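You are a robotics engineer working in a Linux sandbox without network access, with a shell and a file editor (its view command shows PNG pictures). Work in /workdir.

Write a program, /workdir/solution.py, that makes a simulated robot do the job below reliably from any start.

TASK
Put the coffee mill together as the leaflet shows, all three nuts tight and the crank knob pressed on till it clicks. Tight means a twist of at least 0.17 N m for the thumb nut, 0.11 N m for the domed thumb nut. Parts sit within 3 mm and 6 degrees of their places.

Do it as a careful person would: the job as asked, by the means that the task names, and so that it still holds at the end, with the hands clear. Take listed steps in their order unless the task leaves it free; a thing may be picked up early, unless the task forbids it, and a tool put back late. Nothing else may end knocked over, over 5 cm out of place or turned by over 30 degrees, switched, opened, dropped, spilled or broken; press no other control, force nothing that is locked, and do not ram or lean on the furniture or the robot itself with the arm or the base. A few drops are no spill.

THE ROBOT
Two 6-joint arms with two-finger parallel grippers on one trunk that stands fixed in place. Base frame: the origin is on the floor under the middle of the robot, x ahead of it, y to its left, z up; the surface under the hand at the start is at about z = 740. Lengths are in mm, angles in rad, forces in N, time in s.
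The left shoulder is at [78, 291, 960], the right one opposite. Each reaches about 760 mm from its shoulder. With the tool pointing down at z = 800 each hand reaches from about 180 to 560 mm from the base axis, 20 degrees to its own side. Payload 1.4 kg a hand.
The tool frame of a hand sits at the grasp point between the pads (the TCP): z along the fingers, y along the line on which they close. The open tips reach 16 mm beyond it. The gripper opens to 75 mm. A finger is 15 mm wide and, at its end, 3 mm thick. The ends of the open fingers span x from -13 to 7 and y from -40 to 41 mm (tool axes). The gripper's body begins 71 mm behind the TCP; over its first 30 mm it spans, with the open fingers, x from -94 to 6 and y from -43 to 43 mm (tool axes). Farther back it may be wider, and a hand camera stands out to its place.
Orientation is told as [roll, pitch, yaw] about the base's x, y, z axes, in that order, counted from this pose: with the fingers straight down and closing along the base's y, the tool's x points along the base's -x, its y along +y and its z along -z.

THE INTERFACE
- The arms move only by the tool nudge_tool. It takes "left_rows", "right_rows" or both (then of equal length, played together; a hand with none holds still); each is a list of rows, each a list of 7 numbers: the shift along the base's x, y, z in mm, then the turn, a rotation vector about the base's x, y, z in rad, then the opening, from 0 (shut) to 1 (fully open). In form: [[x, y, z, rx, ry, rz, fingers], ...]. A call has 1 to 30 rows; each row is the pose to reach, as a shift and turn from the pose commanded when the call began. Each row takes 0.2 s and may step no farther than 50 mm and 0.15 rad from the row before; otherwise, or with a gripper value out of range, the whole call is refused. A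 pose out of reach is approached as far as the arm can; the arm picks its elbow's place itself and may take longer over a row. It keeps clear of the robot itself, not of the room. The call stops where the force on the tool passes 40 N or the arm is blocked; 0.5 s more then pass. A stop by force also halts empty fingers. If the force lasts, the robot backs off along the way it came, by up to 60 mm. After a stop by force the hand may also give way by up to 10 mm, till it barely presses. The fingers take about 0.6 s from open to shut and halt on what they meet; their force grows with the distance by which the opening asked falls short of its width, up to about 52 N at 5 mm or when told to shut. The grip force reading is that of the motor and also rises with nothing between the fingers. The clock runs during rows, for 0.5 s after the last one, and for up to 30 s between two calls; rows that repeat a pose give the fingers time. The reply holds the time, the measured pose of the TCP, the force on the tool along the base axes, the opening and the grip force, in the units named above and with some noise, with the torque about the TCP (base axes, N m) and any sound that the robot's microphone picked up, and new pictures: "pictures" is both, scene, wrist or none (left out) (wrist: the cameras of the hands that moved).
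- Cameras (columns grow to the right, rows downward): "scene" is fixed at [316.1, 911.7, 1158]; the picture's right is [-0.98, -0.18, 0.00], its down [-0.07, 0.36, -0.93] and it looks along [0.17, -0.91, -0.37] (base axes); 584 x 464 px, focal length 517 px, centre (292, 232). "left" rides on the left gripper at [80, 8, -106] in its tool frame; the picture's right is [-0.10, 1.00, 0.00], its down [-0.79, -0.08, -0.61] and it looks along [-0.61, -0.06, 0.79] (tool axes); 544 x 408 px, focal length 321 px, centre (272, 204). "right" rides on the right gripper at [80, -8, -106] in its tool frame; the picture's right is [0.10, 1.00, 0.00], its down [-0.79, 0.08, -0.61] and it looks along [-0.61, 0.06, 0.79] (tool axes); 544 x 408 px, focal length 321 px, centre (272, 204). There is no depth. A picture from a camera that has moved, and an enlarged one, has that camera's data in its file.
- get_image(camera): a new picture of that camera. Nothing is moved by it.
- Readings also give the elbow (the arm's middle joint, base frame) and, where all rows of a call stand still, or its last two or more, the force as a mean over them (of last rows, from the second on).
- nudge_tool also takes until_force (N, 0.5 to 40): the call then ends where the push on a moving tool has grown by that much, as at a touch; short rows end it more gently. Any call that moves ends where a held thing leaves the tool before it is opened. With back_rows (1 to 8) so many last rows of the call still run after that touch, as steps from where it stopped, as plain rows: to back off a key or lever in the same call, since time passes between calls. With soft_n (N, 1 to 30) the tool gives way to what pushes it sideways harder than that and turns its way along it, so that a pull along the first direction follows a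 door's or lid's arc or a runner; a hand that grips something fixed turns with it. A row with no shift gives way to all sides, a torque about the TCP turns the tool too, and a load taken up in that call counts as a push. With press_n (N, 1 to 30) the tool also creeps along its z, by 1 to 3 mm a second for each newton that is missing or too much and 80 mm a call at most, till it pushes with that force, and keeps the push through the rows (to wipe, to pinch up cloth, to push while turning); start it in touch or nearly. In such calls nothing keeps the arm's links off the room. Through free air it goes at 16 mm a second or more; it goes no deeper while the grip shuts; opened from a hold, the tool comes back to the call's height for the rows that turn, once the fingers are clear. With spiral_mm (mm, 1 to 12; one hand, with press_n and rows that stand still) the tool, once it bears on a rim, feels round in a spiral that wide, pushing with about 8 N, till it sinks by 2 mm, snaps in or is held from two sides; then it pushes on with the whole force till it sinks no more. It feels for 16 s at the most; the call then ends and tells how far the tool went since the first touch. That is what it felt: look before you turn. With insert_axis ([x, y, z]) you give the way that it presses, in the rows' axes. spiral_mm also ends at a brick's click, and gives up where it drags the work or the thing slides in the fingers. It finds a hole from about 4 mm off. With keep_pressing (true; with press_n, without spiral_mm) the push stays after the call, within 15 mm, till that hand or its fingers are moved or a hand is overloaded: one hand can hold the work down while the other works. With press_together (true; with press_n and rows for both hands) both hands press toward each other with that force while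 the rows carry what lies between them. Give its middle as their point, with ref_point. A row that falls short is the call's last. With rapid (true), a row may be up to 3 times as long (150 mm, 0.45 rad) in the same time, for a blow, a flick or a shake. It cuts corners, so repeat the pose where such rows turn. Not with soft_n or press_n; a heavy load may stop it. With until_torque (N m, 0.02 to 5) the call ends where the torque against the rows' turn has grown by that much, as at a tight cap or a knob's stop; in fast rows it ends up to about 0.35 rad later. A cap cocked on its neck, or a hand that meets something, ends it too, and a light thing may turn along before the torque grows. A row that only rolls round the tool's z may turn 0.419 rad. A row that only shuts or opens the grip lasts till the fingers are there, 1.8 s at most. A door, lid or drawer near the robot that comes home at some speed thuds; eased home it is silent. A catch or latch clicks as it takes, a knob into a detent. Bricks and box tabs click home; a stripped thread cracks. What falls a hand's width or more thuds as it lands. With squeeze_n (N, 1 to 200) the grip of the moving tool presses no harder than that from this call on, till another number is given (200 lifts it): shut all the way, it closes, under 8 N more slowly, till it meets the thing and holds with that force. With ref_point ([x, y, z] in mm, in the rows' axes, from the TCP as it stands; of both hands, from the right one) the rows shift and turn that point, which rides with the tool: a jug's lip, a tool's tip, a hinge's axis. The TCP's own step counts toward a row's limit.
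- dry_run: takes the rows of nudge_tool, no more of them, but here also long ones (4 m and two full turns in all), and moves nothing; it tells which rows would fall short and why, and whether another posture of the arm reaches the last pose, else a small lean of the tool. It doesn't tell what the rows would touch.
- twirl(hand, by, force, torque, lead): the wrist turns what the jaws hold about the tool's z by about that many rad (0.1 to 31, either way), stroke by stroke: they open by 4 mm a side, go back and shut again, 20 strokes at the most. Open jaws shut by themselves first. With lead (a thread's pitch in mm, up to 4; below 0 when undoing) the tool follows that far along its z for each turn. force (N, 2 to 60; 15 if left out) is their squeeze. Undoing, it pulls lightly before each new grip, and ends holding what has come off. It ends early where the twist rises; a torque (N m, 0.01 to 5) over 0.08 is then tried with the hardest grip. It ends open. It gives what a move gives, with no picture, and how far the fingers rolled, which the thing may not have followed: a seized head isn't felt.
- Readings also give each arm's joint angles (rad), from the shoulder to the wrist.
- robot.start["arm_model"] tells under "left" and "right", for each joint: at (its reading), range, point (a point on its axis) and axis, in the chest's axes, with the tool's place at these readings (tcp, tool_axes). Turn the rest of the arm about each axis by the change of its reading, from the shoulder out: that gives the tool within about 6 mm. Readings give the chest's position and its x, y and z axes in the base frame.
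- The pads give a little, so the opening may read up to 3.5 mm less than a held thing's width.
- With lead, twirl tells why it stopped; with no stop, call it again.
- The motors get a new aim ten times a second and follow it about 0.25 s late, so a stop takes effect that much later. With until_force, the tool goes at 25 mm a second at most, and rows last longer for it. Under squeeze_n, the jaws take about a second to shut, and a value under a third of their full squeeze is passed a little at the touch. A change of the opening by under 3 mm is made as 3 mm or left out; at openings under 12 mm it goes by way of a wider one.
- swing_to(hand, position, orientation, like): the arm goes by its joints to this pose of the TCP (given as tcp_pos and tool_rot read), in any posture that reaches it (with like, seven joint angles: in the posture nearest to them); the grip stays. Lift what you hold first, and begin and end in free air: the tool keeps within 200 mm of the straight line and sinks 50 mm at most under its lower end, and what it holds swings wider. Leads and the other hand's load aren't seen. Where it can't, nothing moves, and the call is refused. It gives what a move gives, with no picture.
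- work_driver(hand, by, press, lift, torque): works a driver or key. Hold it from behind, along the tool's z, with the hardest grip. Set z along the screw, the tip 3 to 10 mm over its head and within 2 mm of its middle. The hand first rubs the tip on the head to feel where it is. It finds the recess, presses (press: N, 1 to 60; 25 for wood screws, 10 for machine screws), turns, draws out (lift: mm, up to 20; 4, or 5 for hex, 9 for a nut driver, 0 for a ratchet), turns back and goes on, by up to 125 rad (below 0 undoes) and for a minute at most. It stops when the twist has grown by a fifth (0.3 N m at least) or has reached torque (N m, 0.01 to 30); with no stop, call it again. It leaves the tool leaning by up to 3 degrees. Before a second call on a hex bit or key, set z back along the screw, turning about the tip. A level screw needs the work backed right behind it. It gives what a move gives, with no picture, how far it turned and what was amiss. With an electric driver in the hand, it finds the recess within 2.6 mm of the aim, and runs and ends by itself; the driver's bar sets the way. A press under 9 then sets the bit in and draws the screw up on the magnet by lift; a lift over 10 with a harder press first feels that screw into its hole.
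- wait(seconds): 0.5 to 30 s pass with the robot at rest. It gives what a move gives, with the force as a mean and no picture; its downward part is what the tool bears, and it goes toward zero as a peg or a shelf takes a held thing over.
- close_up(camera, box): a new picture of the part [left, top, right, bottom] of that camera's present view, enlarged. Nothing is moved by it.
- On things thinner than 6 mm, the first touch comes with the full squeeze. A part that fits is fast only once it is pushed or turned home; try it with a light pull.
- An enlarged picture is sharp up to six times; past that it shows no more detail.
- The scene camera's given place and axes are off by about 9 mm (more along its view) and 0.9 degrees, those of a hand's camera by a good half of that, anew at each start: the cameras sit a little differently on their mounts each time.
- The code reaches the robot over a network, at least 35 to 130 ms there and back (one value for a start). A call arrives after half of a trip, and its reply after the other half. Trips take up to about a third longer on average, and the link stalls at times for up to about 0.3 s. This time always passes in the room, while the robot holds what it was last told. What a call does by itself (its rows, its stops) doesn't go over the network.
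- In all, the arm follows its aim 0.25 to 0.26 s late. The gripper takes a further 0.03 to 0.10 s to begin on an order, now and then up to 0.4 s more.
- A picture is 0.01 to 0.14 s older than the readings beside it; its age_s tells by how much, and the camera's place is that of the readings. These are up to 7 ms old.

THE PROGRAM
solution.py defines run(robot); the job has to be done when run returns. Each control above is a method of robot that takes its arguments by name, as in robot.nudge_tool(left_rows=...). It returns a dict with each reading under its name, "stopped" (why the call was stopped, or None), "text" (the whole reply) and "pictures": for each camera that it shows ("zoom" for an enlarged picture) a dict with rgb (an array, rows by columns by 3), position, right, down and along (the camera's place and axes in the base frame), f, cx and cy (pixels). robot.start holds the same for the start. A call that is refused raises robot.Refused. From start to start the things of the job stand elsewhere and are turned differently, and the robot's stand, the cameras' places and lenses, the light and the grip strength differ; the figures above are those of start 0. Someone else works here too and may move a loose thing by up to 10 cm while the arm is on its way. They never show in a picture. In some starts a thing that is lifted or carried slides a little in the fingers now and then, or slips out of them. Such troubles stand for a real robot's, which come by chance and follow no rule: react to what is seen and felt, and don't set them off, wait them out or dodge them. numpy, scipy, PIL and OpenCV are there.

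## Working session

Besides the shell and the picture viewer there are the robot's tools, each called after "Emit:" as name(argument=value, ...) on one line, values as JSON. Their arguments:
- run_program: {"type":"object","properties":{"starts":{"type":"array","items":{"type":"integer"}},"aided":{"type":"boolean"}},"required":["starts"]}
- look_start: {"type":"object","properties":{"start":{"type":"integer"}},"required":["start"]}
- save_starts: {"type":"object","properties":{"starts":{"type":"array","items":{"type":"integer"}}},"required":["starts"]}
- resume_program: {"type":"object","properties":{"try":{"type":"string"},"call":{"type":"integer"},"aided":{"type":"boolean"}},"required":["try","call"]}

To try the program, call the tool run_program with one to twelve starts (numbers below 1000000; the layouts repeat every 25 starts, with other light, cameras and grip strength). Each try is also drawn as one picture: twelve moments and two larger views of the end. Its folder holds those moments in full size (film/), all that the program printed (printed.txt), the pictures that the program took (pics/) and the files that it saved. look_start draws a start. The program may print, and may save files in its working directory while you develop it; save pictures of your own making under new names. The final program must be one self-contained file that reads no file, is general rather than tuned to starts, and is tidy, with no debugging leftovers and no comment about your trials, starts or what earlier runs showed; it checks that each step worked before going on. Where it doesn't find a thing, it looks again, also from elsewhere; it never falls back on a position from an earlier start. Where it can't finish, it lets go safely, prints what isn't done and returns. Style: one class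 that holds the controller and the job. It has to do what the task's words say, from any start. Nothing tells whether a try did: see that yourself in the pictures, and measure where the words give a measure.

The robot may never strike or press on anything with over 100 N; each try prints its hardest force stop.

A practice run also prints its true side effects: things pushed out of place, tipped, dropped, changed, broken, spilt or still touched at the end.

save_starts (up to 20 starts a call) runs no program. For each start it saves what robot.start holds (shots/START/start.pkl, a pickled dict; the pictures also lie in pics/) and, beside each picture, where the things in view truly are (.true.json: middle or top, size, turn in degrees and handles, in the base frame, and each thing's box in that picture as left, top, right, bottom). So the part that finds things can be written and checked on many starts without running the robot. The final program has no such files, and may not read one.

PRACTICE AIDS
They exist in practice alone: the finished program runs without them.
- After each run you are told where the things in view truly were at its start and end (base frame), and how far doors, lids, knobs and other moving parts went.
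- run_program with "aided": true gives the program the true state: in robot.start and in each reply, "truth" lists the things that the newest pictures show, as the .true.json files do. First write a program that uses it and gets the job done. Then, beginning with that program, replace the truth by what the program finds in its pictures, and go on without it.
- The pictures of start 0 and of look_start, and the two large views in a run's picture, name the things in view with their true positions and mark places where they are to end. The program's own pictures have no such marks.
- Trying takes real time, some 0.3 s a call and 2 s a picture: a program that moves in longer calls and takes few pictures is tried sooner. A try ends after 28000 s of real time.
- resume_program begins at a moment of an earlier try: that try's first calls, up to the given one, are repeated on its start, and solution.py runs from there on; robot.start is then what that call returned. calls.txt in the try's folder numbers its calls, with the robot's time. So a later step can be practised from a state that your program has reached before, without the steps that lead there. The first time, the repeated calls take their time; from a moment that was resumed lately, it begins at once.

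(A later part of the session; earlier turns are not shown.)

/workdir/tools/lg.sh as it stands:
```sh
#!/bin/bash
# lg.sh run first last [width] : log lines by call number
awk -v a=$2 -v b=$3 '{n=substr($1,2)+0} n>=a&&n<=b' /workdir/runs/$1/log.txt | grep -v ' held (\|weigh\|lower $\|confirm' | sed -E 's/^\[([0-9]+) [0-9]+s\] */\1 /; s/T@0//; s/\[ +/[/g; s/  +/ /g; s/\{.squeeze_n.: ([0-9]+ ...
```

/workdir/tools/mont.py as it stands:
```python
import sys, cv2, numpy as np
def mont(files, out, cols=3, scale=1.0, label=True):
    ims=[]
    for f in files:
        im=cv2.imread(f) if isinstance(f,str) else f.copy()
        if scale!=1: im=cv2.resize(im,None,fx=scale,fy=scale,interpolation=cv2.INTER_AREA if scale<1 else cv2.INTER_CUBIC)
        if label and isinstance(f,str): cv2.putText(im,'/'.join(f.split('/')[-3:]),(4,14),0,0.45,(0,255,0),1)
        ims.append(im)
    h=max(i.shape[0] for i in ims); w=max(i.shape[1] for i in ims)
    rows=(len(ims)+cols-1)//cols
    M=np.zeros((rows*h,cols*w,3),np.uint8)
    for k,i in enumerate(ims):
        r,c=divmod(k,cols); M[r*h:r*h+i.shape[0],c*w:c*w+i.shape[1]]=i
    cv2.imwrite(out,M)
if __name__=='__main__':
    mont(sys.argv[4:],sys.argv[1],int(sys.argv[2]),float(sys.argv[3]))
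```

```bash
cd /workdir; cat src/c_wfind.py
```

```text
# ---------------------------------------------------------------- searching the table

CELL = 2.0
WHOLE_TABLE = np.array([(130.0, -420.0), (790.0, 560.0)])
# Colours against the table's, as logarithms of red / green, blue / green and green: mean and spread.
RED = ((1.05, -0.17, -1.5), (0.3, 0.25, 0.8))
BRASS = ((0.25, -1.1, -0.6), (0.17, 0.4, 0.7))
BLUE = ((-0.42, 0.58, -1.2), (0.25, 0.22, 0.7))
BLACK = ((0.0, 0.03, -1.4), (0.07, 0.14, 0.45))
STEEL = ((0.0, 0.0, -0.3), (0.07, 0.14, 0.7))
WOOD = ((0.36, -0.35, -1.2), (0.16, 0.35, 0.7))
DARK_WOOD = ((0.19, -0.08, -1.1), (0.08, 0.16, 0.4))
# For each kind of thing: its colour, into how many like sectors it divides as seen from above
# (0 if it is round), and the score from which it counts as found.
LOOKS = {'lid': (BRASS, 0, 1.2), 'hopper': (RED, 4, 1.1), 'case': (WOOD, 4, 0.8), 'rack': (WOOD, 2, 0.7),
         'drawer': (WOOD, 1, 1.1), 'block': (WOOD, 1, 0.9), 'ring': (BLACK, 0, 1.2), 'wheel': (BLACK, 0, 1.2),
         'knob': (DARK_WOOD, 0, 1.1), 'nut': (BRASS, 0, 1.0), 'bush': (BLUE, 0, 1.2), 'crank': (STEEL, 1, 1.0),
         'dome': (STEEL, 0, 1.1), 'washer': (BRASS, 0, 1.2)}
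# How far a close look may correct a thing's pose, where that differs from the rule: shifts and turns.
DOUBTS = {'case': (6, 6, 3, 0.02, 0.02, 0.03), 'spindle': (4, 4, 2, 0.008, 0.008, 0.05),
          'crank': (4, 4, 2, 0.015, 0.03, 0.08)}
HIDDEN_CASE = 4, 4, 1.5, 0.002, 0.002, 0.0005
ON_THE_BLOCK = {'spindle': shift(z=8), 'washer': shift(0, -52, 33)}
# Places to look from: bearing and distance from the arm's foot, the hand's yaw and pitch, its opening.
VIEWPOINTS = {'left': [(30, 320, -90, 0, 40), (30, 260, -60, 30, 20), (0, 410, -95, 0, 0), (-15, 320, 90, 0, 0),
                       (-30, 320, -30, 0, 0), (-60, 260, 60, 30, 0)],
              'right': [(0, 320, 60, 15, 40), (30, 320, -90, 0, 20), (60, 320, -60, 30, 0), (45, 320, 80, 0, 0),
                        (25, 410, 70, 10, 0), (10, 320, 30, 20, 0)]}


def uncovered(view, blockers):
    """A mask of the pixels that neither the robot nor the (shape, pose) pairs cover."""
    ground = on_level(view, np.dstack(np.meshgrid(*[np.arange(2, size - 2) for size in view.size])), TABLE)
    mask = np.pad(~behind_platform(ground, view.camera[:3, 3]), 2).astype(np.uint8)
    pieces = [carry(view.tool, hull.corners) for hull in view.hulls[:-1]]
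    for piece in pieces + [carry(pose, piece) for shape, pose in blockers for piece in shape.pieces]:
        piece = piece[carry(inverse(view.camera), piece)[:, 2] > 10]
        if len(piece):
            cv2.fillConvexPoly(mask, cv2.convexHull(project(view, piece).astype(np.int32)), 0)
    return cv2.erode(mask, np.ones((5, 5), np.uint8)).astype(np.float32)


def level_grid(area, z, cell):
    return np.dstack(np.broadcast_arrays(*np.meshgrid(*[np.arange(*span, cell) for span in area.T]), z))


def tints(view):
    """The picture's colours against the table's, which is the commonest light grey on its level."""
    logs = np.log(view.rgb.astype(np.float32) + 4)
    pixels = project(view, level_grid(WHOLE_TABLE, TABLE, 8))
    seen = sample(logs, pixels)[sample(uncovered(view, ()), pixels) > 0.5]
    grey = seen[np.ptp(seen, axis=1) < 0.3]
    if len(grey) > 20:
        logs -= np.median(grey[grey[:, 1] > np.percentile(grey[:, 1], 95) - 0.35], axis=0)
    return np.dstack([logs[..., 0] - logs[..., 1], logs[..., 2] - logs[..., 1], logs[..., 1]])


def colour_match(view, colour):
    """How well each pixel fits a colour; steel is as grey as the table, and is told by its glints."""
    if view.tints is None:
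        view.tints = tints(view)
    match = 1 / (1 + (((view.tints - np.float32(colour[0])) / np.float32(colour[1])) ** 2 @ np.float32([0.25] * 3)) ** 2)
    if colour is STEEL:
        light = cv2.GaussianBlur(view.tints[..., 2], (0, 0), 0.8)
        contrast = cv2.morphologyEx(light, cv2.MORPH_GRADIENT, np.ones((5, 5), np.uint8))
        match *= np.clip(contrast / 0.25 - 0.4, 0, 1)
    return match


@functools.lru_cache(maxsize=None)
def top_pattern(kind):
    """What a thing shows from above, height by height: level edges, its bulk and the moat round it."""
    def some(points, count):
        return points[np.random.default_rng(0).permutation(len(points))[:count]]
    shape = SHAPES[kind]
    points, directions = shape_edges(shape, None, max(2.0, shape.reach / 9))
    keep = (np.abs(directions[:, 2]) < 0.01) & (points[:, 2] > 2)
    keep &= ~behind_shape(shape, np.eye(4), points, shape.middle + (0, 0, 1e5))
    points, directions, levels = points[keep], directions[keep], []
    while len(points) > 0.15 * keep.sum():
        z = max(np.unique(points[:, 2]), key=lambda z: (np.abs(points[:, 2] - z) < 1).sum())
        here = np.abs(points[:, 2] - z) < 1
        grid = level_grid(np.array([shape.low[:2] - 16, shape.high[:2] + 16]), z - 1.5, 1.5).reshape(-1, 3)
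        bulk = np.any([inside(solid, grid, -1) for solid in shape.solids], axis=0)
        gap = cKDTree(shape.skin[:, :2]).query(grid[:, :2])[0]
        levels.append(Record(z=z, edge=points[here], normals=directions[here][:, [1, 0, 2]] * (-1, 1, 0),
                             bulk=some(grid[bulk], 24), moat=some(grid[(gap > 10) & (gap < 16)], 24)))
        points, directions = points[~here], directions[~here]
    return levels


def plan_layer(views, masks, matches, area, z):
    """The views' mean on a level grid, in three planes: two for edge directions, one for the colour."""
    grid = level_grid(area, z, CELL).astype(np.float32)
    total, weights = 0, 0.35
    for view, mask, match in zip(views, masks, matches):
        local = cv2.transform(grid, inverse(view.camera)[:3])
        depth = np.maximum(local[..., 2], 1)
        pixels = np.dstack([local[..., i] / depth * float(view.f) + float(view.centre[i]) for i in (0, 1)])
        weight = sample(mask, pixels) * np.minimum(1, (350 / depth) ** 2)
        field = edge_field(sample(view.image, pixels), 0.6)
        total = total + weight * np.array([field[..., 0], field[..., 1], sample(match, pixels)])
        weights = weights + weight
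    return total / weights


def pattern_scores(levels, layers, pose, reach):
    """How well the pattern, turned about the pose's origin, fits at each cell that is `reach` from the rim."""
    rows, columns = np.array(layers[0].shape[1:]) - 2 * reach
    scores = np.zeros((rows, columns), np.float32)
    edge_count = sum(len(level.edge) for level in levels)
    for level, layer in zip(levels, layers):
        directions = doubled(level.normals @ pose[:3, :3].T) / edge_count
        share = len(level.edge) / edge_count / 24
        for plane, points, weights in ((0, level.edge, directions[:, 0]), (1, level.edge, directions[:, 1]),
                                       (2, level.bulk, 0.6 * share), (2, level.moat, -0.5 * share)):
            cells = np.round(carry(pose, points)[:, :2] / CELL).astype(int) + reach
            for (i, j), weight in zip(cells, np.broadcast_to(weights, len(cells))):
                cv2.scaleAdd(layer[plane, j:j + rows, i:i + columns], weight, scores, scores)
    return scores


def vote(views, kind, blockers=(), area=WHOLE_TABLE, z=TABLE, count=3):
    """The likeliest places of a thing that stands upright with its middle in the area: (score, pose) pairs."""
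    shape, levels, (colour, sectors, _) = SHAPES[kind], top_pattern(kind), LOOKS[kind]
    radius = np.linalg.norm((shape.skin - shape.middle)[:, :2], axis=1).max()
    reach = int((radius + 18) / CELL)
    masks, matches = [uncovered(view, blockers) for view in views], [colour_match(view, colour) for view in views]
    wider = area + np.array([[-reach], [reach]]) * CELL
    layers = [plan_layer(views, masks, matches, wider, z + level.z) for level in levels]
    poses = [turn(2, yaw) @ shift(*-shape.middle[:2])
             for yaw in (np.arange(0, 2 * math.pi / sectors, 6 / radius) if sectors else [0.0])]
    scores = np.array([pattern_scores(levels, layers, pose, reach) for pose in poses])
    best, found = scores.max(0), []
    for _ in range(count):
        _, score, _, (i, j) = cv2.minMaxLoc(best)
        found.append((score, shift(*area[0] + CELL * np.array([i, j]), z) @ poses[scores[:, j, i].argmax()]))
        cv2.circle(best, (i, j), int(radius / CELL) + 3, -1, -1)
    return found


def opening_seen(views, pose, blockers):
    """Above zero if the views show the case's dark opening in its front, below zero if they show plain wood there."""
    points = carry(pose, [(x, -66, z) for x in (-20, 0, 20, -46, 46) for z in (25, 35, 44)])
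    middle, marks = np.arange(len(points)) < 9, []
    for view in views:
        eye = carry(inverse(pose), view.camera[:3, 3]) - (0, -66, 30)
        seen = in_sight(view, points, blockers)
        if -eye[1] > 0.3 * length(eye) and min(seen[middle].sum(), seen[~middle].sum()) > 2:
            light = np.log(sample(view.rgb, project(view, points)[None])[0, :, 1] + 4.0)
            marks.append(np.clip(light[seen & ~middle].mean() - light[seen & middle].mean() - 0.35, -0.35, 0.6))
    return sum(marks) / (len(marks) + 0.5)


def holes_seen(views, pose, blockers):
    """Above zero if the views show the hopper's holes at the corners where the pose has them, else below zero."""
    patch, marks = level_grid(np.array([(-7, -7), (7.1, 7.1)]), 3.5, 1), []
    for view, (x, y) in itertools.product(views, STUDS):
        for sign in (1, -1):
            points = carry(pose, patch + (x, sign * y, 0))
            if in_sight(view, points[2::5, 2::5].reshape(-1, 3), [(SHAPES['hopper'], pose), *blockers]).all():
                colours = sample(view.image, project(view, points))
                contrast = np.linalg.norm(cv2.blur(colours, (2, 2)) - np.median(colours, (0, 1)), axis=2)[3:-3, 3:-3].max()
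                marks.append(sign * min(contrast / 22 - 1, 1))
    return sum(marks) / (len(marks) + 0.5)


def look_alikes(kind, pose):
    """The poses that a view from above hardly tells from this one."""
    middle, sectors = shift(*SHAPES[kind].middle), LOOKS[kind][1]
    return [pose @ middle @ turn(2, yaw) @ inverse(middle)
            for yaw in np.linspace(0, 2 * math.pi, max(sectors, 2) if sectors else 1, endpoint=False)]
```

```bash
cd /workdir; grep -n 'knob' runs/049_start126/log.txt | cut -c1-170 | head -30; cat runs/049_start126/printed.txt | cut -c1-160 | head -30
```

```text
9:[24 57s] find knob 153  (544.0,-56.0,740.0 y0.0 t0.0,0.0) T@0(541,-49,740 y37 t0)
19:[24 57s]  relay knob
20:[24 57s]   pick right knob (542,-58,771 y30 p25)
21:[26 91s]    review knob 0.06/65 (544.2,-56.3,740.0 y0.0 t0.0,0.0) T@0(544,-151,730 y-34 t126)
23:[26 91s] search ['knob']
24:[38 118s]  find knob 104/62 LOST (534.0,-160.0,740.0 y0.0 t0.0,0.0) T@0(543,-151,730 y-36 t126)
25:[49 146s]  find knob 104/50 LOST (534.0,-158.0,740.0 y0.0 t0.0,0.0) T@0(543,-151,730 y-36 t126)
63:[100 239s] search ['case', 'knob']
65:[112 267s]  find knob 108/88 LOST (536.0,-160.0,740.0 y0.0 t0.0,0.0) T@0(543,-151,730 y-36 t126)
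66:[123 298s]  find knob 109/81 LOST (536.0,-160.0,740.0 y0.0 t0.0,0.0) T@0(543,-151,730 y-36 t126)
115:[185 426s] search ['case', 'knob']
117:[198 460s]  find knob 105/84/58 LOST (534.0,-160.0,740.0 y0.0 t0.0,0.0) T@0(543,-151,730 y-36 t126)
118:[209 492s]  find knob 101/84/64 LOST (534.0,-160.0,740.0 y0.0 t0.0,0.0) T@0(543,-151,730 y-36 t126)
132:[221 523s] search ['case', 'knob']
134:[235 557s]  find knob 105/88 LOST (534.0,-160.0,740.0 y0.0 t0.0,0.0) T@0(543,-151,730 y-36 t126)
135:[246 588s]  find knob 103/91 LOST (534.0,-160.0,740.0 y0.0 t0.0,0.0) T@0(543,-151,730 y-36 t126)
346:[496 1062s] search ['knob', 'second nut']
347:[509 1098s]  find knob 114/86  (534.0,-160.0,740.0 y0.0 t0.0,0.0) T@0(543,-151,730 y-36 t126)
453:[624 1301s]  review knob 0.45/33 (534.0,-160.0,740.0 y0.0 t0.0,0.0) T@0(543,-151,730 y-36 t126)
548:[772 1557s]  review knob 0.45/60 (534.0,-160.0,740.0 y0.0 t0.0,0.0) T@0(543,-151,730 y-36 t126)
731:[995 1966s] ===== knob cpu 337
732:[995 1966s] pick right knob (531,-161,771 y15 p25)
733:[999 1980s]  see r knob 0.41/224 d [10.   0.3  1.4  0.   0.2 -0. ] (544.0,-159.7,741.4 y-0.0 t0.2,-0.0) T@0(543,-151,730 y-36 t126)
734:[999 1980s] SETBACK knob the knob is not where it was < finish_part fit fetch pick locate
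735:[999 1980s] search ['knob']
736:[1011 2006s]  find knob 99/95 LOST (534.0,-160.0,740.0 y0.0 t0.0,0.0) T@0(543,-151,730 y-36 t126)
737:[1022 2035s]  find knob 100/97/80 LOST (534.0,-160.0,740.0 y0.0 t0.0,0.0) T@0(543,-151,730 y-36 t126)
738:[1022 2035s] pick right knob (531,-161,771 y15 p25)
739:[1026 2045s]  see r knob 0.42/218 d [11.4 -1.   0.3 -0.1 -0.2 -0. ] (545.4,-161.0,740.3 y-0.0 t-0.2,0.1) T@0(543,-151,730 y-36 t126)
740:[1026 2045s] SETBACK knob the knob is not where it was < finish_part fit fetch pick locate
drawer: something has been moved
drawer: the right hand cannot reach its goal
drawer: the case is not where it was
case: stopped in row 6 (left hand): the held thing left the tool; the commanded pose is now the measured one
case: stopped in row 19 (left hand): the held thing left the tool; the commanded pose is now the measured one
second nut: stopped in row 7 (left hand): the held thing left the tool; the commanded pose is now the measured one
second nut: the second nut does not go on
knob: the knob is not where it was
knob: the knob is not where it was
knob: the case is not where it was
knob: the knob is not where it was
knob: the knob is not where it was
knob: neither hand can take the knob to a free spot
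knob: the knob is not where it was
knob: the right hand cannot reach its goal
knob: the right hand cannot reach its goal
knob: no clear way for the right hand
knob: the right hand cannot reach its goal
knob: no clear way for the right hand
knob: the right hand cannot reach its goal
knob: no clear way for the right hand
Giving up: the knob could not be dealt with.
tidying up: no clear way for the right hand
tidying up: no clear way for the right hand
Not done: knob.
```

```bash
cd /workdir; tools/lg.sh 049_start126 486 740 150 | grep -v '^[0-9]* arrive' | head -120
```

```text
486 see l first nut 0.97/390 (378.2,61.5,835.1 y-117.8 t-0.2,-0.4) (375,67,834 y114 t0)(674,27,740 y58 t0)
486 rise -> -1.0
486 ===== second nut cpu 207
486 relay second nut
486 pick left second nut (674,21,769 y-30 p53)
489 see l second nut 0.94/339 (677.6,18.4,741.0 y-0.0 t0.0,-0.2) (375,67,834 y114 t0)(674,27,740 y58 t0)
492 grip l 8 21.6 (673,23,767 y-30 p53)
493 grip l 200 21.0 (673,23,767 y-30 p53)
495 !! nudge_tool stopped in row 7 (left hand): the held thing left the tool; the commanded pose is now the measured one ['stopped in row 7 (left hand
495 SETBACK second nut stopped in row 7 (left hand): the held thing left the tool; the commanded pose is now the measured one < finish_part fit fetch 
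496 grip l 200 0.0 (675,15,821 y-30 p55)
496 search ['knob', 'second nut']
509 find knob 114/86 (534.0,-160.0,740.0 y0.0 t0.0,0.0) (543,-151,730 y-36 t126)
509 find second nut 109 (679.9,18.0,740.0 y0.0 t0.0,0.0) (375,67,834 y114 t0)(675,26,740 y56 t0)
509 pick left second nut (675,21,769 y-30 p53)
513 see l second nut 0.93/348 (680.1,21.3,741.1 y-0.0 t-0.1,0.1) (375,67,834 y114 t0)(675,26,740 y56 t0)
517 grip l 8 21.3 (676,25,770 y-30 p53)
518 grip l 200 20.7 (676,25,770 y-30 p53)
521 see l second nut* 0.94/348 (679.3,22.8,782.3 y-0.2 t0.6,-0.3) (375,67,834 y114 t0)(676,29,779 y55 t0)
523 see l second nut* 0.94/337 (333.0,202.0,870.5 y-12.5 t0.4,-0.3) (375,67,834 y114 t0)(327,205,868 y43 t1)
524 see l case 0.73/1116 (358.7,130.4,742.0 y-118.2 t-0.4,0.2) (352,137,740 y-117 t0)
524 slide_on [0.5 0.9 0. ] (330,204,899 y-43 p53)
[0.3 -2. -0.3][4.3 2.2 0.3][8.2 6.2 -1.6]530 slide_on -> False
531 caught -> False
533 see l second nut* 0.96/341 (340.2,201.8,873.6 y-13.4 t-1.7,0.3) (375,67,834 y114 t0)(334,203,871 y42 t3)
534 see l case 0.71/1055 (359.7,132.9,742.0 y-117.6 t-0.5,0.3) (352,137,740 y-117 t0)
534 slide_on [-0.5 -0.9 -0. ] (336,204,902 y-43 p55)
[3.1 2.5 -0.1][0.1 -3. 1.1][2.9 -2.4 -0.3]540 slide_on -> False
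541 caught -> False
543 see l second nut* 0.97/341 (341.0,203.8,876.0 y-12.6 t-1.7,0.5) (375,67,834 y114 t0)(335,205,874 y42 t3)
544 see l case 0.69/1070 (359.6,132.7,742.0 y-117.5 t-0.4,0.4) (353,137,740 y-117 t0)
544 slide_on [0.5 0.9 -0. ] (337,207,904 y-43 p55)
[1.6 -3.1 0.1][5. 1.6 0.7][6.6 5.9 -1.2]550 slide_on -> False
551 caught -> False
553 see l second nut* 0.95/341 (340.4,204.9,873.7 y-12.5 t-1.5,0.3) (375,67,834 y114 t0)(334,205,871 y42 t2)
554 see l case 0.69/1069 (360.5,134.3,741.7 y-117.4 t-0.5,0.2) (353,137,740 y-117 t0)
554 slide_on [-0.5 -0.9 0. ] (336,207,901 y-43 p55)
[1.6 2.5 -0.9][2.2 2.6 -1. ][3.4 -2.5 0.4][7.4 -3. -0.5]561 slide_on -> False
562 caught -> False
564 see l second nut* 0.95/343 (341.5,204.6,873.8 y-12.6 t-1.7,0.6) (375,67,834 y114 t0)(335,206,872 y42 t3)
565 see l case 0.69/1072 (359.8,132.8,742.0 y-117.5 t-0.4,0.4) (353,137,740 y-117 t0)
565 slide_on [0.5 0.9 -0. ] (337,208,902 y-43 p55)
[0.6 -3.2 0.2][5.3 3.8 -0. ][5.4 6.7 -4.2]571 slide_on -> True
[8.2 5. 2.7][7.3 4. 3.5][7.7 5.4 4.5]574 lower -> False
575 caught -> False
577 see l second nut* 0.97/343 (340.3,204.8,873.4 y-12.3 t-1.6,0.4) (375,67,834 y114 t0)(334,205,871 y42 t2)
578 see l case 0.72/1071 (360.2,133.8,741.6 y-117.3 t-0.4,0.2) (353,137,740 y-117 t0)
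578 slide_on [-0.5 -0.9 0. ] (336,207,901 y-42 p55)
[1.9 2.7 -0.6][-0.3 -1.7 0.8][3.5 -2.9 -0.1]584 slide_on -> False
585 caught -> False
586 SETBACK second nut the second nut does not go on < finish_part fit
587 grip l 200 20.7 (335,209,902 y-42 p55)
588 set_down (680.1,21.3,741.1 y-0.0 t0.0,0.0)
590 see l second nut* 0.93/347 (676.6,21.6,776.3 y-0.1 t0.7,-0.7) (375,67,834 y114 t0)(674,27,774 y54 t1)
592 let_go (679,22,772 y-30 p54)
596 see l second nut 0.92/322 (685.4,17.8,742.9 y0.0 t-0.3,-0.0) (375,67,834 y114 t0)(681,26,740 y55 t0)
596 relay second nut
596 pick right second nut (680,15,772 y30 p53)
600 see r second nut 0.95/347 (684.9,11.8,742.0 y0.0 t0.3,-0.3) (375,67,834 y114 t0)(681,26,740 y55 t0)
608 grip r 8 21.0 (679,9,772 y30 p53)
609 grip r 200 20.4 (679,9,772 y30 p53)
612 see r second nut* 0.93/340 (686.7,11.0,793.0 y-0.1 t-0.2,-0.5) (375,67,834 y114 t0)(686,21,789 y52 t1)
612 set_down (322.0,-0.0,740.0 y15.0 t0.0,0.0)
614 see r second nut* 0.92/337 (318.3,-4.3,777.7 y15.1 t0.7,0.7) (375,67,834 y114 t0)(320,5,774 y67 t1)
616 let_go (321,1,773 y45 p54)
620 see r second nut 0.93/334 (326.9,6.9,743.4 y15.0 t0.0,-0.4) (375,67,834 y114 t0)(327,14,740 y67 t0)
620 pick left second nut (324,8,774 y-30 p25)
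624 review rack 0.46/300 (478.0,-284.0,740.0 y179.0 t0.0,0.0) T@624
624 review knob 0.45/33 (534.0,-160.0,740.0 y0.0 t0.0,0.0) (543,-151,730 y-36 t126)
625 see l second nut 0.98/324 (330.7,9.6,740.9 y15.0 t0.8,-0.6) (375,67,834 y114 t0)(327,14,740 y67 t0)
628 grip l 8 21.3 (328,11,771 y-30 p25)
629 grip l 200 20.7 (328,11,771 y-30 p25)
632 see l second nut* 0.82/294 (332.1,8.2,786.2 y15.1 t0.5,-0.1) (375,67,834 y114 t0)(329,13,785 y67 t0)
634 see l second nut* 0.99/294 (337.3,207.5,872.1 y3.2 t0.0,-0.8) (375,67,834 y114 t0)(331,210,869 y56 t1)
635 see l case 0.65/1550 (358.9,132.9,742.3 y-117.7 t-0.2,0.3) (353,137,740 y-117 t0)
635 slide_on [0.7 0.7 -0. ] (335,209,902 y-42 p26)
[-2.6 -1.5 -0.2][-0.8 1.1 -4. ][-0.6 -0.3 -5.8]641 slide_on -> True
[-0.9 -0.1 0.4]642 lower -> True
642 let_go (333,206,872 y-43 p26)
646 see l case 0.64/2063 (358.9,134.6,741.8 y-117.2 t-0.2,0.1) (352,137,740 y-117 t0)
647 see l second nut 0.95/411 (336.1,205.3,842.0 y-117.2 t-0.4,0.3) (375,68,834 y114 t0)(329,207,840 y55 t0)
647 rise -> 0.4
647 tighten 
647 free_arc -> [-27.5 98.6]
650 see l case 0.65/962 (356.5,130.6,742.3 y-117.8 t-0.1,0.5) (352,137,740 y-117 t0)
0.06 0.1 0.11 0.09 0.05 0.06 0.07 0.09 0.06 0.09 0.08 0.08 0.07 0.07 0.07 0.13 0.12 0.11 0.07 717 !! nudge_tool None ["left hand out of reach, approached as far as the arm can: row 1 (row 1: the arm can't take that pose from this posture; short
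0.05 0.12 0.12 0.1 0.13 0.23 731 grip l 200 21.0 (336,200,865 y99 p0)
0.24 0.36 737 see l case 0.67/1036 (356.7,130.7,742.8 y-117.2 t-0.2,0.6) (352,138,740 y-116 t0)
738 see l second nut 0.98/370 (334.3,201.8,835.8 y-117.2 t0.1,-0.1) (376,69,834 y114 t0)(328,208,834 y33 t0)
738 rise -> -0.1
738 ===== lid cpu 268
738 pick left lid (445,254,768 y-15 p13)
```

```bash
cd /workdir; cat runs/049_start128/printed.txt | cut -c1-160 | head -24; tools/lg.sh 049_start128 24 200 150 | grep -v '^[0-9]* arrive' | head -110
```

```text
drawer: the drawer does not go into the case
drawer: the drawer does not go into the case
drawer: the drawer does not go into the case
drawer: the drawer does not go into the case
drawer: the drawer does not go into the case
drawer: the drawer does not go into the case
drawer: something has been moved
drawer: stopped in row 3 (left hand): the force on the tool passed its limit at 40 N (the readings are from after the stop); the commanded pose is now the measu
drawer: the case is not where it was
drawer: nudge_tool was refused: row 1 steps farther than a row can; nothing moved
drawer: nudge_tool was refused: row 1 steps farther than a row can; nothing moved
drawer: nudge_tool was refused: row 1 steps farther than a row can; nothing moved
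drawer: nudge_tool was refused: row 1 steps farther than a row can; nothing moved
drawer: nudge_tool was refused: row 1 steps farther than a row can; nothing moved
Giving up: the drawer could not be dealt with.
tidying up: nudge_tool was refused: row 1 steps farther than a row can; nothing moved
tidying up: nudge_tool was refused: row 1 steps farther than a row can; nothing moved
tidying up: nudge_tool was refused: row 1 steps farther than a row can; nothing moved
tidying up: nudge_tool was refused: row 1 steps farther than a row can; nothing moved
Not done: case, drawer, ring, spindle, hopper, first nut, second nut, lid, bush, wheel, crank, washer, dome, knob.
24 find lid 178 (374.0,370.0,740.0 y0.0 t0.0,0.0) (388,354,740 y-91 t0)
24 find hopper 161/161/148 (500.0,392.0,740.0 y-176.1 t0.0,0.0) (514,369,740 y2 t0)
24 find case 107/98/96 (526.0,212.0,740.0 y120.0 t0.0,0.0) (530,188,740 y26 t0)
24 find drawer 139/121 (331.9,212.0,740.0 y-98.3 t0.0,0.0) (338,198,740 y-102 t0)
24 find ring 71/67/67 LOST (312.0,120.0,740.0 y0.0 t0.0,0.0) (610,7,740 y34 t0)
24 find wheel 151 (318.0,114.0,740.0 y0.0 t0.0,0.0) (319,101,740 y164 t0)
24 find rack 59/57/18 LOST (460.0,-178.0,740.0 y0.0 t0.0,0.0) T@24
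24 find block 110/100 (509.7,-32.6,740.0 y-114.0 t0.0,0.0) T@24
24 find knob 131/93 (292.0,2.0,740.0 y0.0 t0.0,0.0) (300,0,740 y52 t0)
24 find first nut 150 (289.9,-136.0,740.0 y0.0 t0.0,0.0) (301,-136,740 y-146 t0)(714,-86,740 y36 t0)
24 find second nut 64/59 LOST (299.9,-328.0,740.0 y0.0 t0.0,0.0) (301,-136,740 y-146 t0)(714,-86,740 y36 t0)
24 find bush 122 (250.0,402.0,740.0 y0.0 t0.0,0.0) (263,396,740 y161 t0)
24 find crank 125/113/91 (297.0,365.2,740.0 y-94.2 t0.0,0.0) (306,323,740 y-95 t0)
24 find dome 131 (392.0,20.0,740.0 y0.0 t0.0,0.0) (397,18,740 y-33 t0)
24 ===== drawer cpu 54
24 search ['ring', 'rack', 'second nut']
36 find ring 136 (600.0,8.0,740.0 y0.0 t0.0,0.0) (610,7,740 y34 t0)
36 find rack 102/98/55 (460.0,-178.0,740.0 y0.0 t0.0,0.0) T@36
36 find second nut 120 (703.9,-86.0,740.0 y0.0 t0.0,0.0) (301,-136,740 y-146 t0)(714,-86,740 y36 t0)
36 put_drawer_in 
36 choose_site -> (380.0,146.0,740.0 y-110.0 t0.0,0.0)
36 choose_dock -> (518.9,190.3,740.0 y-105.0 t0.0,0.0)
36 pick left case (556,213,838 y-63 p25)
40 see l case 0.83/404 (519.0,194.3,741.6 y117.0 t-0.1,0.2) (530,188,740 y26 t0)
43 grip l 8 42.6 (555,216,838 y-63 p25)
44 grip l 200 42.1 (556,217,838 y-63 p25)
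47 see l case* 0.82/397 (521.0,191.4,787.2 y116.5 t-0.5,0.2) (531,188,781 y26 t0)
47 set_down (518.9,190.3,740.0 y-105.0 t0.0,0.0)
49 see l case* 0.81/397 (515.4,193.4,780.7 y-104.1 t0.3,-1.0) (526,190,777 y166 t1)
51 let_go (475,197,843 y76 p25)
55 see l case 0.88/445 (519.1,190.8,742.5 y-104.6 t-0.2,-0.4) (530,188,740 y165 t0)
55 pick left drawer (289,209,790 y-102 p13)
59 see l drawer 0.71/1192 (323.6,200.1,740.8 y-102.3 t1.3,-0.5) (338,198,740 y-102 t0)
62 grip l 8 7.6 (288,209,790 y-103 p13)
63 grip l 200 7.6 (288,209,790 y-103 p13)
66 see l drawer* 0.69/1035 (325.2,201.6,788.9 y-102.8 t1.1,-0.1) (339,199,786 y-102 t0)
68 see l drawer* 0.72/896 (383.6,224.2,798.4 y-103.6 t-2.3,0.7) (396,222,795 y-104 t2)
69 see l case 0.80/131 (517.7,191.0,742.1 y-104.3 t0.3,-0.0) (530,188,740 y165 t0)
76 see l case 0.68/141 (525.8,191.0,742.6 y-104.2 t0.0,-0.3) (537,186,740 y166 t0)
[0.9 10.3 -0.7]78 see l drawer* 0.72/904 (384.2,227.0,758.3 y-104.2 t-0.0,0.2) (397,225,755 y-105 t1)
79 see l case 0.81/62 (525.2,189.7,744.0 y-103.9 t0.1,-0.1) (537,186,740 y166 t0)
86 see l case 0.65/139 (535.3,192.2,738.5 y-103.6 t-0.4,-0.1) (547,184,740 y165 t0)
[4.6 12.2 6.8]88 see l drawer* 0.71/906 (392.2,225.9,753.0 y-103.7 t0.3,0.3) (405,223,750 y-104 t1)
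89 see l case 0.81/53 (536.4,184.2,741.9 y-103.4 t0.2,-0.2) (547,184,740 y165 t0)
96 see l case 0.60/140 (547.3,187.9,737.7 y-102.3 t-0.2,-0.0) (560,181,740 y167 t0)
[3.3 11.9 6.4]97 SETBACK drawer the drawer does not go into the case < finish_drawer put_drawer_in
98 grip l 200 7.6 (370,228,802 y-103 p12)
98 set_down (323.6,200.1,740.8 y-102.3 t0.0,0.0)
100 see l drawer* 0.69/904 (321.6,199.1,779.9 y-102.6 t0.7,0.6) (334,197,776 y-103 t1)
102 let_go (289,208,790 y-103 p12)
106 see l drawer 0.73/1081 (325.3,197.9,741.8 y-102.5 t-0.7,0.8) (338,196,740 y-103 t0)
106 put_drawer_in 
106 choose_site -> (368.0,146.0,740.0 y-102.0 t0.0,0.0)
106 choose_dock -> (547.3,187.9,737.7 y-102.3 t0.0,0.0)
106 pick left drawer (289,208,791 y-102 p14)
109 see l drawer 0.74/1202 (326.1,197.8,742.1 y-102.9 t0.4,0.4) (338,196,740 y-103 t0)
112 grip l 8 7.6 (290,208,792 y-103 p13)
113 grip l 200 7.6 (290,208,792 y-103 p13)
116 see l drawer* 0.74/1002 (327.6,196.4,786.4 y-103.7 t0.6,0.3) (341,194,785 y-103 t0)
118 see l drawer* 0.75/1011 (409.8,217.3,793.5 y-102.3 t-0.2,0.4) (424,216,792 y-102 t1)
119 see l case 0.66/167 (547.3,183.2,741.4 y-102.9 t0.4,-0.0) (560,181,740 y167 t0)
126 see l case 0.60/154 (558.6,185.3,737.7 y-100.9 t-0.1,0.1) (571,179,740 y168 t0)
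[2.3 11.3 4.3]128 see l drawer* 0.74/902 (418.6,209.8,755.1 y-100.2 t-2.4,0.9) (430,208,751 y-101 t2)
129 see l case 0.77/73 (560.1,179.5,742.6 y-100.9 t0.4,-0.1) (571,179,740 y168 t0)
136 see l case 0.69/131 (566.7,185.9,737.7 y-100.9 t-0.3,-0.2) (579,178,740 y168 t0)
[8.5 11.5 7.4]138 see l drawer* 0.72/912 (422.7,210.8,752.0 y-100.7 t0.0,0.0) (436,209,748 y-101 t1)
139 see l case 0.71/62 (565.5,184.2,738.2 y-101.6 t0.3,-0.2) (579,178,740 y168 t0)
146 see l case 0.60/165 (569.0,183.5,736.9 y-100.4 t-0.0,-0.2) (581,177,740 y169 t0)
[-3.4 10.8 5.7]147 SETBACK drawer the drawer does not go into the case < finish_drawer put_drawer_in
148 grip l 200 7.6 (391,217,803 y-101 p13)
148 set_down (326.1,197.8,742.1 y-102.9 t0.0,0.0)
150 see l drawer* 0.70/910 (324.9,195.7,782.4 y-102.8 t0.4,0.9) (337,193,779 y-104 t1)
152 let_go (292,207,792 y-103 p12)
156 see l drawer 0.71/1083 (328.1,196.9,741.7 y-102.9 t-0.7,0.7) (341,195,740 y-104 t0)
156 put_drawer_in 
156 choose_site -> (380.0,146.0,740.0 y-102.0 t0.0,0.0)
156 choose_dock -> (569.0,183.5,736.9 y-100.4 t0.0,0.0)
156 pick left drawer (292,208,791 y-103 p14)
159 see l drawer 0.73/1203 (329.0,196.8,741.7 y-103.3 t0.1,0.4) (341,195,740 y-104 t0)
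162 grip l 8 7.4 (294,207,791 y-103 p13)
163 grip l 200 7.4 (294,207,791 y-103 p13)
166 see l drawer* 0.70/911 (331.7,197.2,790.0 y-102.8 t-0.6,0.9) (344,195,788 y-104 t0)
168 see l drawer* 0.73/904 (430.7,206.4,791.9 y-100.5 t-0.2,-0.2) (444,204,791 y-101 t1)
169 see l case 0.81/156 (569.3,177.5,739.2 y-100.0 t0.9,-0.7) (581,177,740 y169 t0)
176 see l case 0.73/135 (574.0,180.0,741.2 y-99.7 t0.3,-0.4) (585,176,740 y170 t0)
[2.2 8.3 2.9]178 see l drawer* 0.74/905 (431.0,203.9,758.2 y-99.4 t-0.1,0.1) (444,202,756 y-100 t1)
179 see l case 0.81/64 (573.4,179.6,743.3 y-99.4 t0.5,-0.2) (585,176,740 y170 t0)
186 see l case 0.64/133 (575.4,182.5,742.6 y-100.4 t0.0,-0.1) (586,176,740 y170 t0)
[3.8 9.4 4.3]188 see l drawer* 0.72/906 (432.7,208.3,758.1 y-100.3 t0.4,-0.0) (446,206,755 y-101 t1)
189 see l case 0.83/69 (574.0,181.1,744.6 y-100.3 t0.3,0.0) (586,176,740 y170 t0)
196 see l case 0.71/142 (575.7,181.5,742.1 y-100.0 t-0.0,-0.1) (586,176,740 y170 t0)
[1.5 9. 4.9]197 SETBACK drawer the drawer does not go into the case < finish_drawer put_drawer_in
198 grip l 200 7.4 (398,213,808 y-100 p12)
198 set_down (329.0,196.8,741.7 y-103.3 t0.0,0.0)
200 see l drawer* 0.71/902 (330.0,196.1,780.7 y-103.4 t0.2,0.3) (342,194,777 y-104 t1)
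```

```bash
cd /workdir; for d in runs/04[5-9]_start*; do [ -f $d/log.txt ] && echo "$(basename $d) $(grep -m1 'find case' $d/log.txt | sed -E 's/^\[[0-9]+ [0-9]+s\] *//' | cut -c10-110) lost:$(awk '/=====/{exit} /LOST/{printf "%s ",$4}' $d/log.txt)"; done; cat tools/sv.py
```

```text
045_start100  148/119/106  (562.0,144.0,740.0 y-173.3 t0.0,0.0) T@0(565,148,740 y-173 t0) lost:second 
045_start101  125/109/101  (538.0,88.0,740.0 y83.2 t0.0,0.0) T@0(531,86,740 y81 t0) lost:
045_start102  142/119/112  (454.0,40.0,740.0 y-6.8 t0.0,0.0) T@0(456,35,740 y-8 t0) lost:
045_start103  152/118/107  (522.0,204.0,740.0 y30.0 t0.0,0.0) T@0(530,188,740 y26 t0) lost:ring rack second 
045_start104  148/131/121  (456.0,104.0,740.0 y156.6 t0.0,0.0) T@0(455,105,740 y155 t0) lost:crank 
045_start105  145/114/98  (586.0,190.0,740.0 y-90.1 t0.0,0.0) T@0(576,189,740 y-91 t0) lost:
045_start106  158/134/113  (430.0,56.0,740.0 y-96.8 t0.0,0.0) T@0(424,47,740 y-99 t0) lost:
045_start107  155/126/107  (512.0,68.0,740.0 y-100.1 t0.0,0.0) T@0(510,56,740 y-102 t0) lost:
046_start108  156/131/109  (474.0,82.0,740.0 y-93.4 t0.0,0.0) T@0(479,80,740 y-94 t0) lost:
046_start109  161/134/109  (484.0,120.0,740.0 y-90.1 t0.0,0.0) T@0(480,124,740 y-91 t0) lost:
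046_start110  136/108/85  (514.0,124.0,740.0 y-90.1 t0.0,0.0) T@0(491,124,740 y-91 t0) lost:ring 
046_start111  168/142/120  (432.0,76.0,740.0 y-90.1 t0.0,0.0) T@0(429,78,740 y-91 t0) lost:
046_start112  150/121/101  (362.0,146.0,740.0 y-93.4 t0.0,0.0) T@0(368,153,740 y-92 t0) lost:
046_start113  163/125/116  (394.0,190.0,740.0 y-3.4 t0.0,0.0) T@0(395,188,740 y-5 t0) lost:
046_start114  153/126/106  (422.0,74.0,740.0 y-86.7 t0.0,0.0) T@0(423,63,740 y-89 t0) lost:dome 
046_start115  159/136/110  (398.0,224.0,740.0 y-93.4 t0.0,0.0) T@0(403,215,740 y-95 t0) lost:
046_start116  133/111/106  (496.0,52.0,740.0 y113.3 t0.0,0.0) T@0(491,34,740 y111 t0) lost:
046_start117  169/133/124  (448.0,90.0,740.0 y6.7 t0.0,0.0) T@0(446,88,740 y5 t0) lost:
046_start118  149/132/122  (510.0,22.0,740.0 y166.6 t0.0,0.0) T@0(503,21,740 y166 t0) lost:
046_start119  163/129/115  (494.0,114.0,740.0 y169.9 t0.0,0.0) T@0(490,95,740 y168 t0) lost:
047_start100  144/115/102  (562.0,144.0,740.0 y-173.3 t0.0,0.0) T@0(565,148,740 y-173 t0) lost:
047_start101  126/109/103  (538.0,90.0,740.0 y83.2 t0.0,0.0) T@0(531,86,740 y81 t0) lost:
047_start102  147/124/118  (454.0,38.0,740.0 y-6.8 t0.0,0.0) T@0(456,35,740 y-8 t0) lost:
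047_start103  153/117/107  (520.0,202.0,740.0 y30.0 t0.0,0.0) T@0(530,188,740 y26 t0) lost:
047_start106  161/137/116  (428.0,56.0,740.0 y-96.8 t0.0,0.0) T@0(424,47,740 y-99 t0) lost:
047_start113  164/125/115  (394.0,192.0,740.0 y-3.4 t0.0,0.0) T@0(395,188,740 y-5 t0) lost:
047_start115  158/136/111  (398.0,224.0,740.0 y-93.4 t0.0,0.0) T@0(403,215,740 y-95 t0) lost:
047_start120  147/120/98  (378.0,78.0,740.0 y-86.7 t0.0,0.0) T@0(385,65,740 y-90 t0) lost:
047_start121  152/118/99  (486.0,162.0,740.0 y-90.1 t0.0,0.0) T@0(485,165,740 y-90 t0) lost:ring 
047_start122  140/118/113  (476.0,144.0,740.0 y-16.7 t0.0,0.0) T@0(466,154,740 y-15 t0) lost:
047_start123  166/140/114  (432.0,168.0,740.0 y-96.8 t0.0,0.0) T@0(421,172,740 y-95 t0) lost:
047_start124  164/138/112  (432.0,68.0,740.0 y-90.1 t0.0,0.0) T@0(435,65,740 y-90 t0) lost:
048_start100  142/116/102  (562.0,146.0,740.0 y-173.3 t0.0,0.0) T@0(565,148,740 y-173 t0) lost:
048_start101  124/106/101  (538.0,88.0,740.0 y79.9 t0.0,0.0) T@0(531,86,740 y81 t0) lost:
048_start103  149/117/105  (522.0,204.0,740.0 y30.0 t0.0,0.0) T@0(530,188,740 y26 t0) lost:ring rack second 
048_start104  148/131/122  (458.0,106.0,740.0 y156.6 t0.0,0.0) T@0(455,105,740 y155 t0) lost:
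048_start105  149/118/103  (586.0,184.0,740.0 y-90.1 t0.0,0.0) T@0(576,189,740 y-91 t0) lost:
048_start109  161/133/108  (484.0,120.0,740.0 y-90.1 t0.0,0.0) T@0(480,124,740 y-91 t0) lost:
048_start112  153/125/104  (364.0,148.0,740.0 y-93.4 t0.0,0.0) T@0(368,153,740 y-92 t0) lost:
048_start113  164/125/116  (394.0,190.0,740.0 y-3.4 t0.0,0.0) T@0(395,188,740 y-5 t0) lost:
048_start115  158/136/111  (398.0,222.0,740.0 y-93.4 t0.0,0.0) T@0(403,215,740 y-95 t0) lost:
048_start120  151/125/103  (380.0,78.0,740.0 y-86.7 t0.0,0.0) T@0(385,65,740 y-90 t0) lost:
048_start122  138/115/110  (478.0,146.0,740.0 y-16.7 t0.0,0.0) T@0(466,154,740 y-15 t0) lost:
049_start125  144/119/104  (562.0,150.0,740.0 y-173.3 t0.0,0.0) T@0(565,148,740 y-173 t0) lost:
049_start126  125/107/104  (538.0,88.0,740.0 y83.2 t0.0,0.0) T@0(531,86,740 y81 t0) lost:
049_start128  107/98/96  (526.0,212.0,740.0 y120.0 t0.0,0.0) T@0(530,188,740 y26 t0) lost:ring rack second 
049_start129  146/127/117  (460.0,104.0,740.0 y156.6 t0.0,0.0) T@0(455,105,740 y155 t0) lost:
049_start130  150/116/101  (586.0,180.0,740.0 y-93.4 t0.0,0.0) T@0(576,189,740 y-91 t0) lost:
049_start132  155/125/104  (512.0,66.0,740.0 y-100.1 t0.0,0.0) T@0(510,56,740 y-103 t0) lost:
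049_start133  158/131/107  (474.0,82.0,740.0 y-93.4 t0.0,0.0) T@0(479,80,740 y-94 t0) lost:
049_start134  157/131/104  (484.0,122.0,740.0 y-90.1 t0.0,0.0) T@0(480,124,740 y-91 t0) lost:dome 
049_start135  157/129/113  (506.0,112.0,740.0 y-93.4 t0.0,0.0) T@0(491,124,740 y-91 t0) lost:
049_start138  167/130/120  (392.0,194.0,740.0 y-3.4 t0.0,0.0) T@0(395,188,740 y-5 t0) lost:
049_start147  125/110/103  (480.0,148.0,740.0 y-16.7 t0.0,0.0) T@0(466,155,740 y-15 t0) lost:
049_start148  167/141/117  (436.0,160.0,740.0 y-96.8 t0.0,0.0) T@0(421,172,740 y-95 t0) lost:
"""offline survey data"""
import sys,glob,pickle,json,time
sys.path.insert(0,'/workdir/tools')
open('/workdir/viz/all.py','w').write(''.join(open(f).read() for f in sorted(glob.glob('/workdir/src/[a-z]_*.py'))+['/workdir/src/dev.py']))
exec(compile(open('/workdir/viz/all.py').read(),'/workdir/viz/all.py','exec'))
from mont import mont
TN['spindle block']='block'
def loadsv(n,cls=None):
    d=pickle.load(open(sorted(glob.glob(f'/workdir/runs/*_start{n}/survey.pkl'))[-1],'rb'))
    for p in list(d['start']['pictures'].values())+[l['pic'] for l in d['log']]: p['rgb']=cv2.imdecode(p['rgb'],1)
    s=(cls or MillBuilder)(Record(start=d['start'])); views=[]
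    for l in d['log']:
        a=s.arms[l['side']=='right']; a.push=l['push']; a.opening=l['opening']; views.append(s.look(a,picture=l['pic']))
    T={}
    for t in d['truth']:
        k=TN.get(t['name'])
        if k=='nut' and k in T and length(T[k][:2,3]-t['centre'][:2])>8: k='nut2'
        if k and k not in T: T[k]=tpose(t)
    if 'spindle' in T: T['block']=standing(*T['spindle'][:2,3],740,yaw_of(T['spindle']))
    pegs=[t['centre'] for t in d['truth'] if t['name']=='bamboo peg']
    return s,views,T,pegs
```

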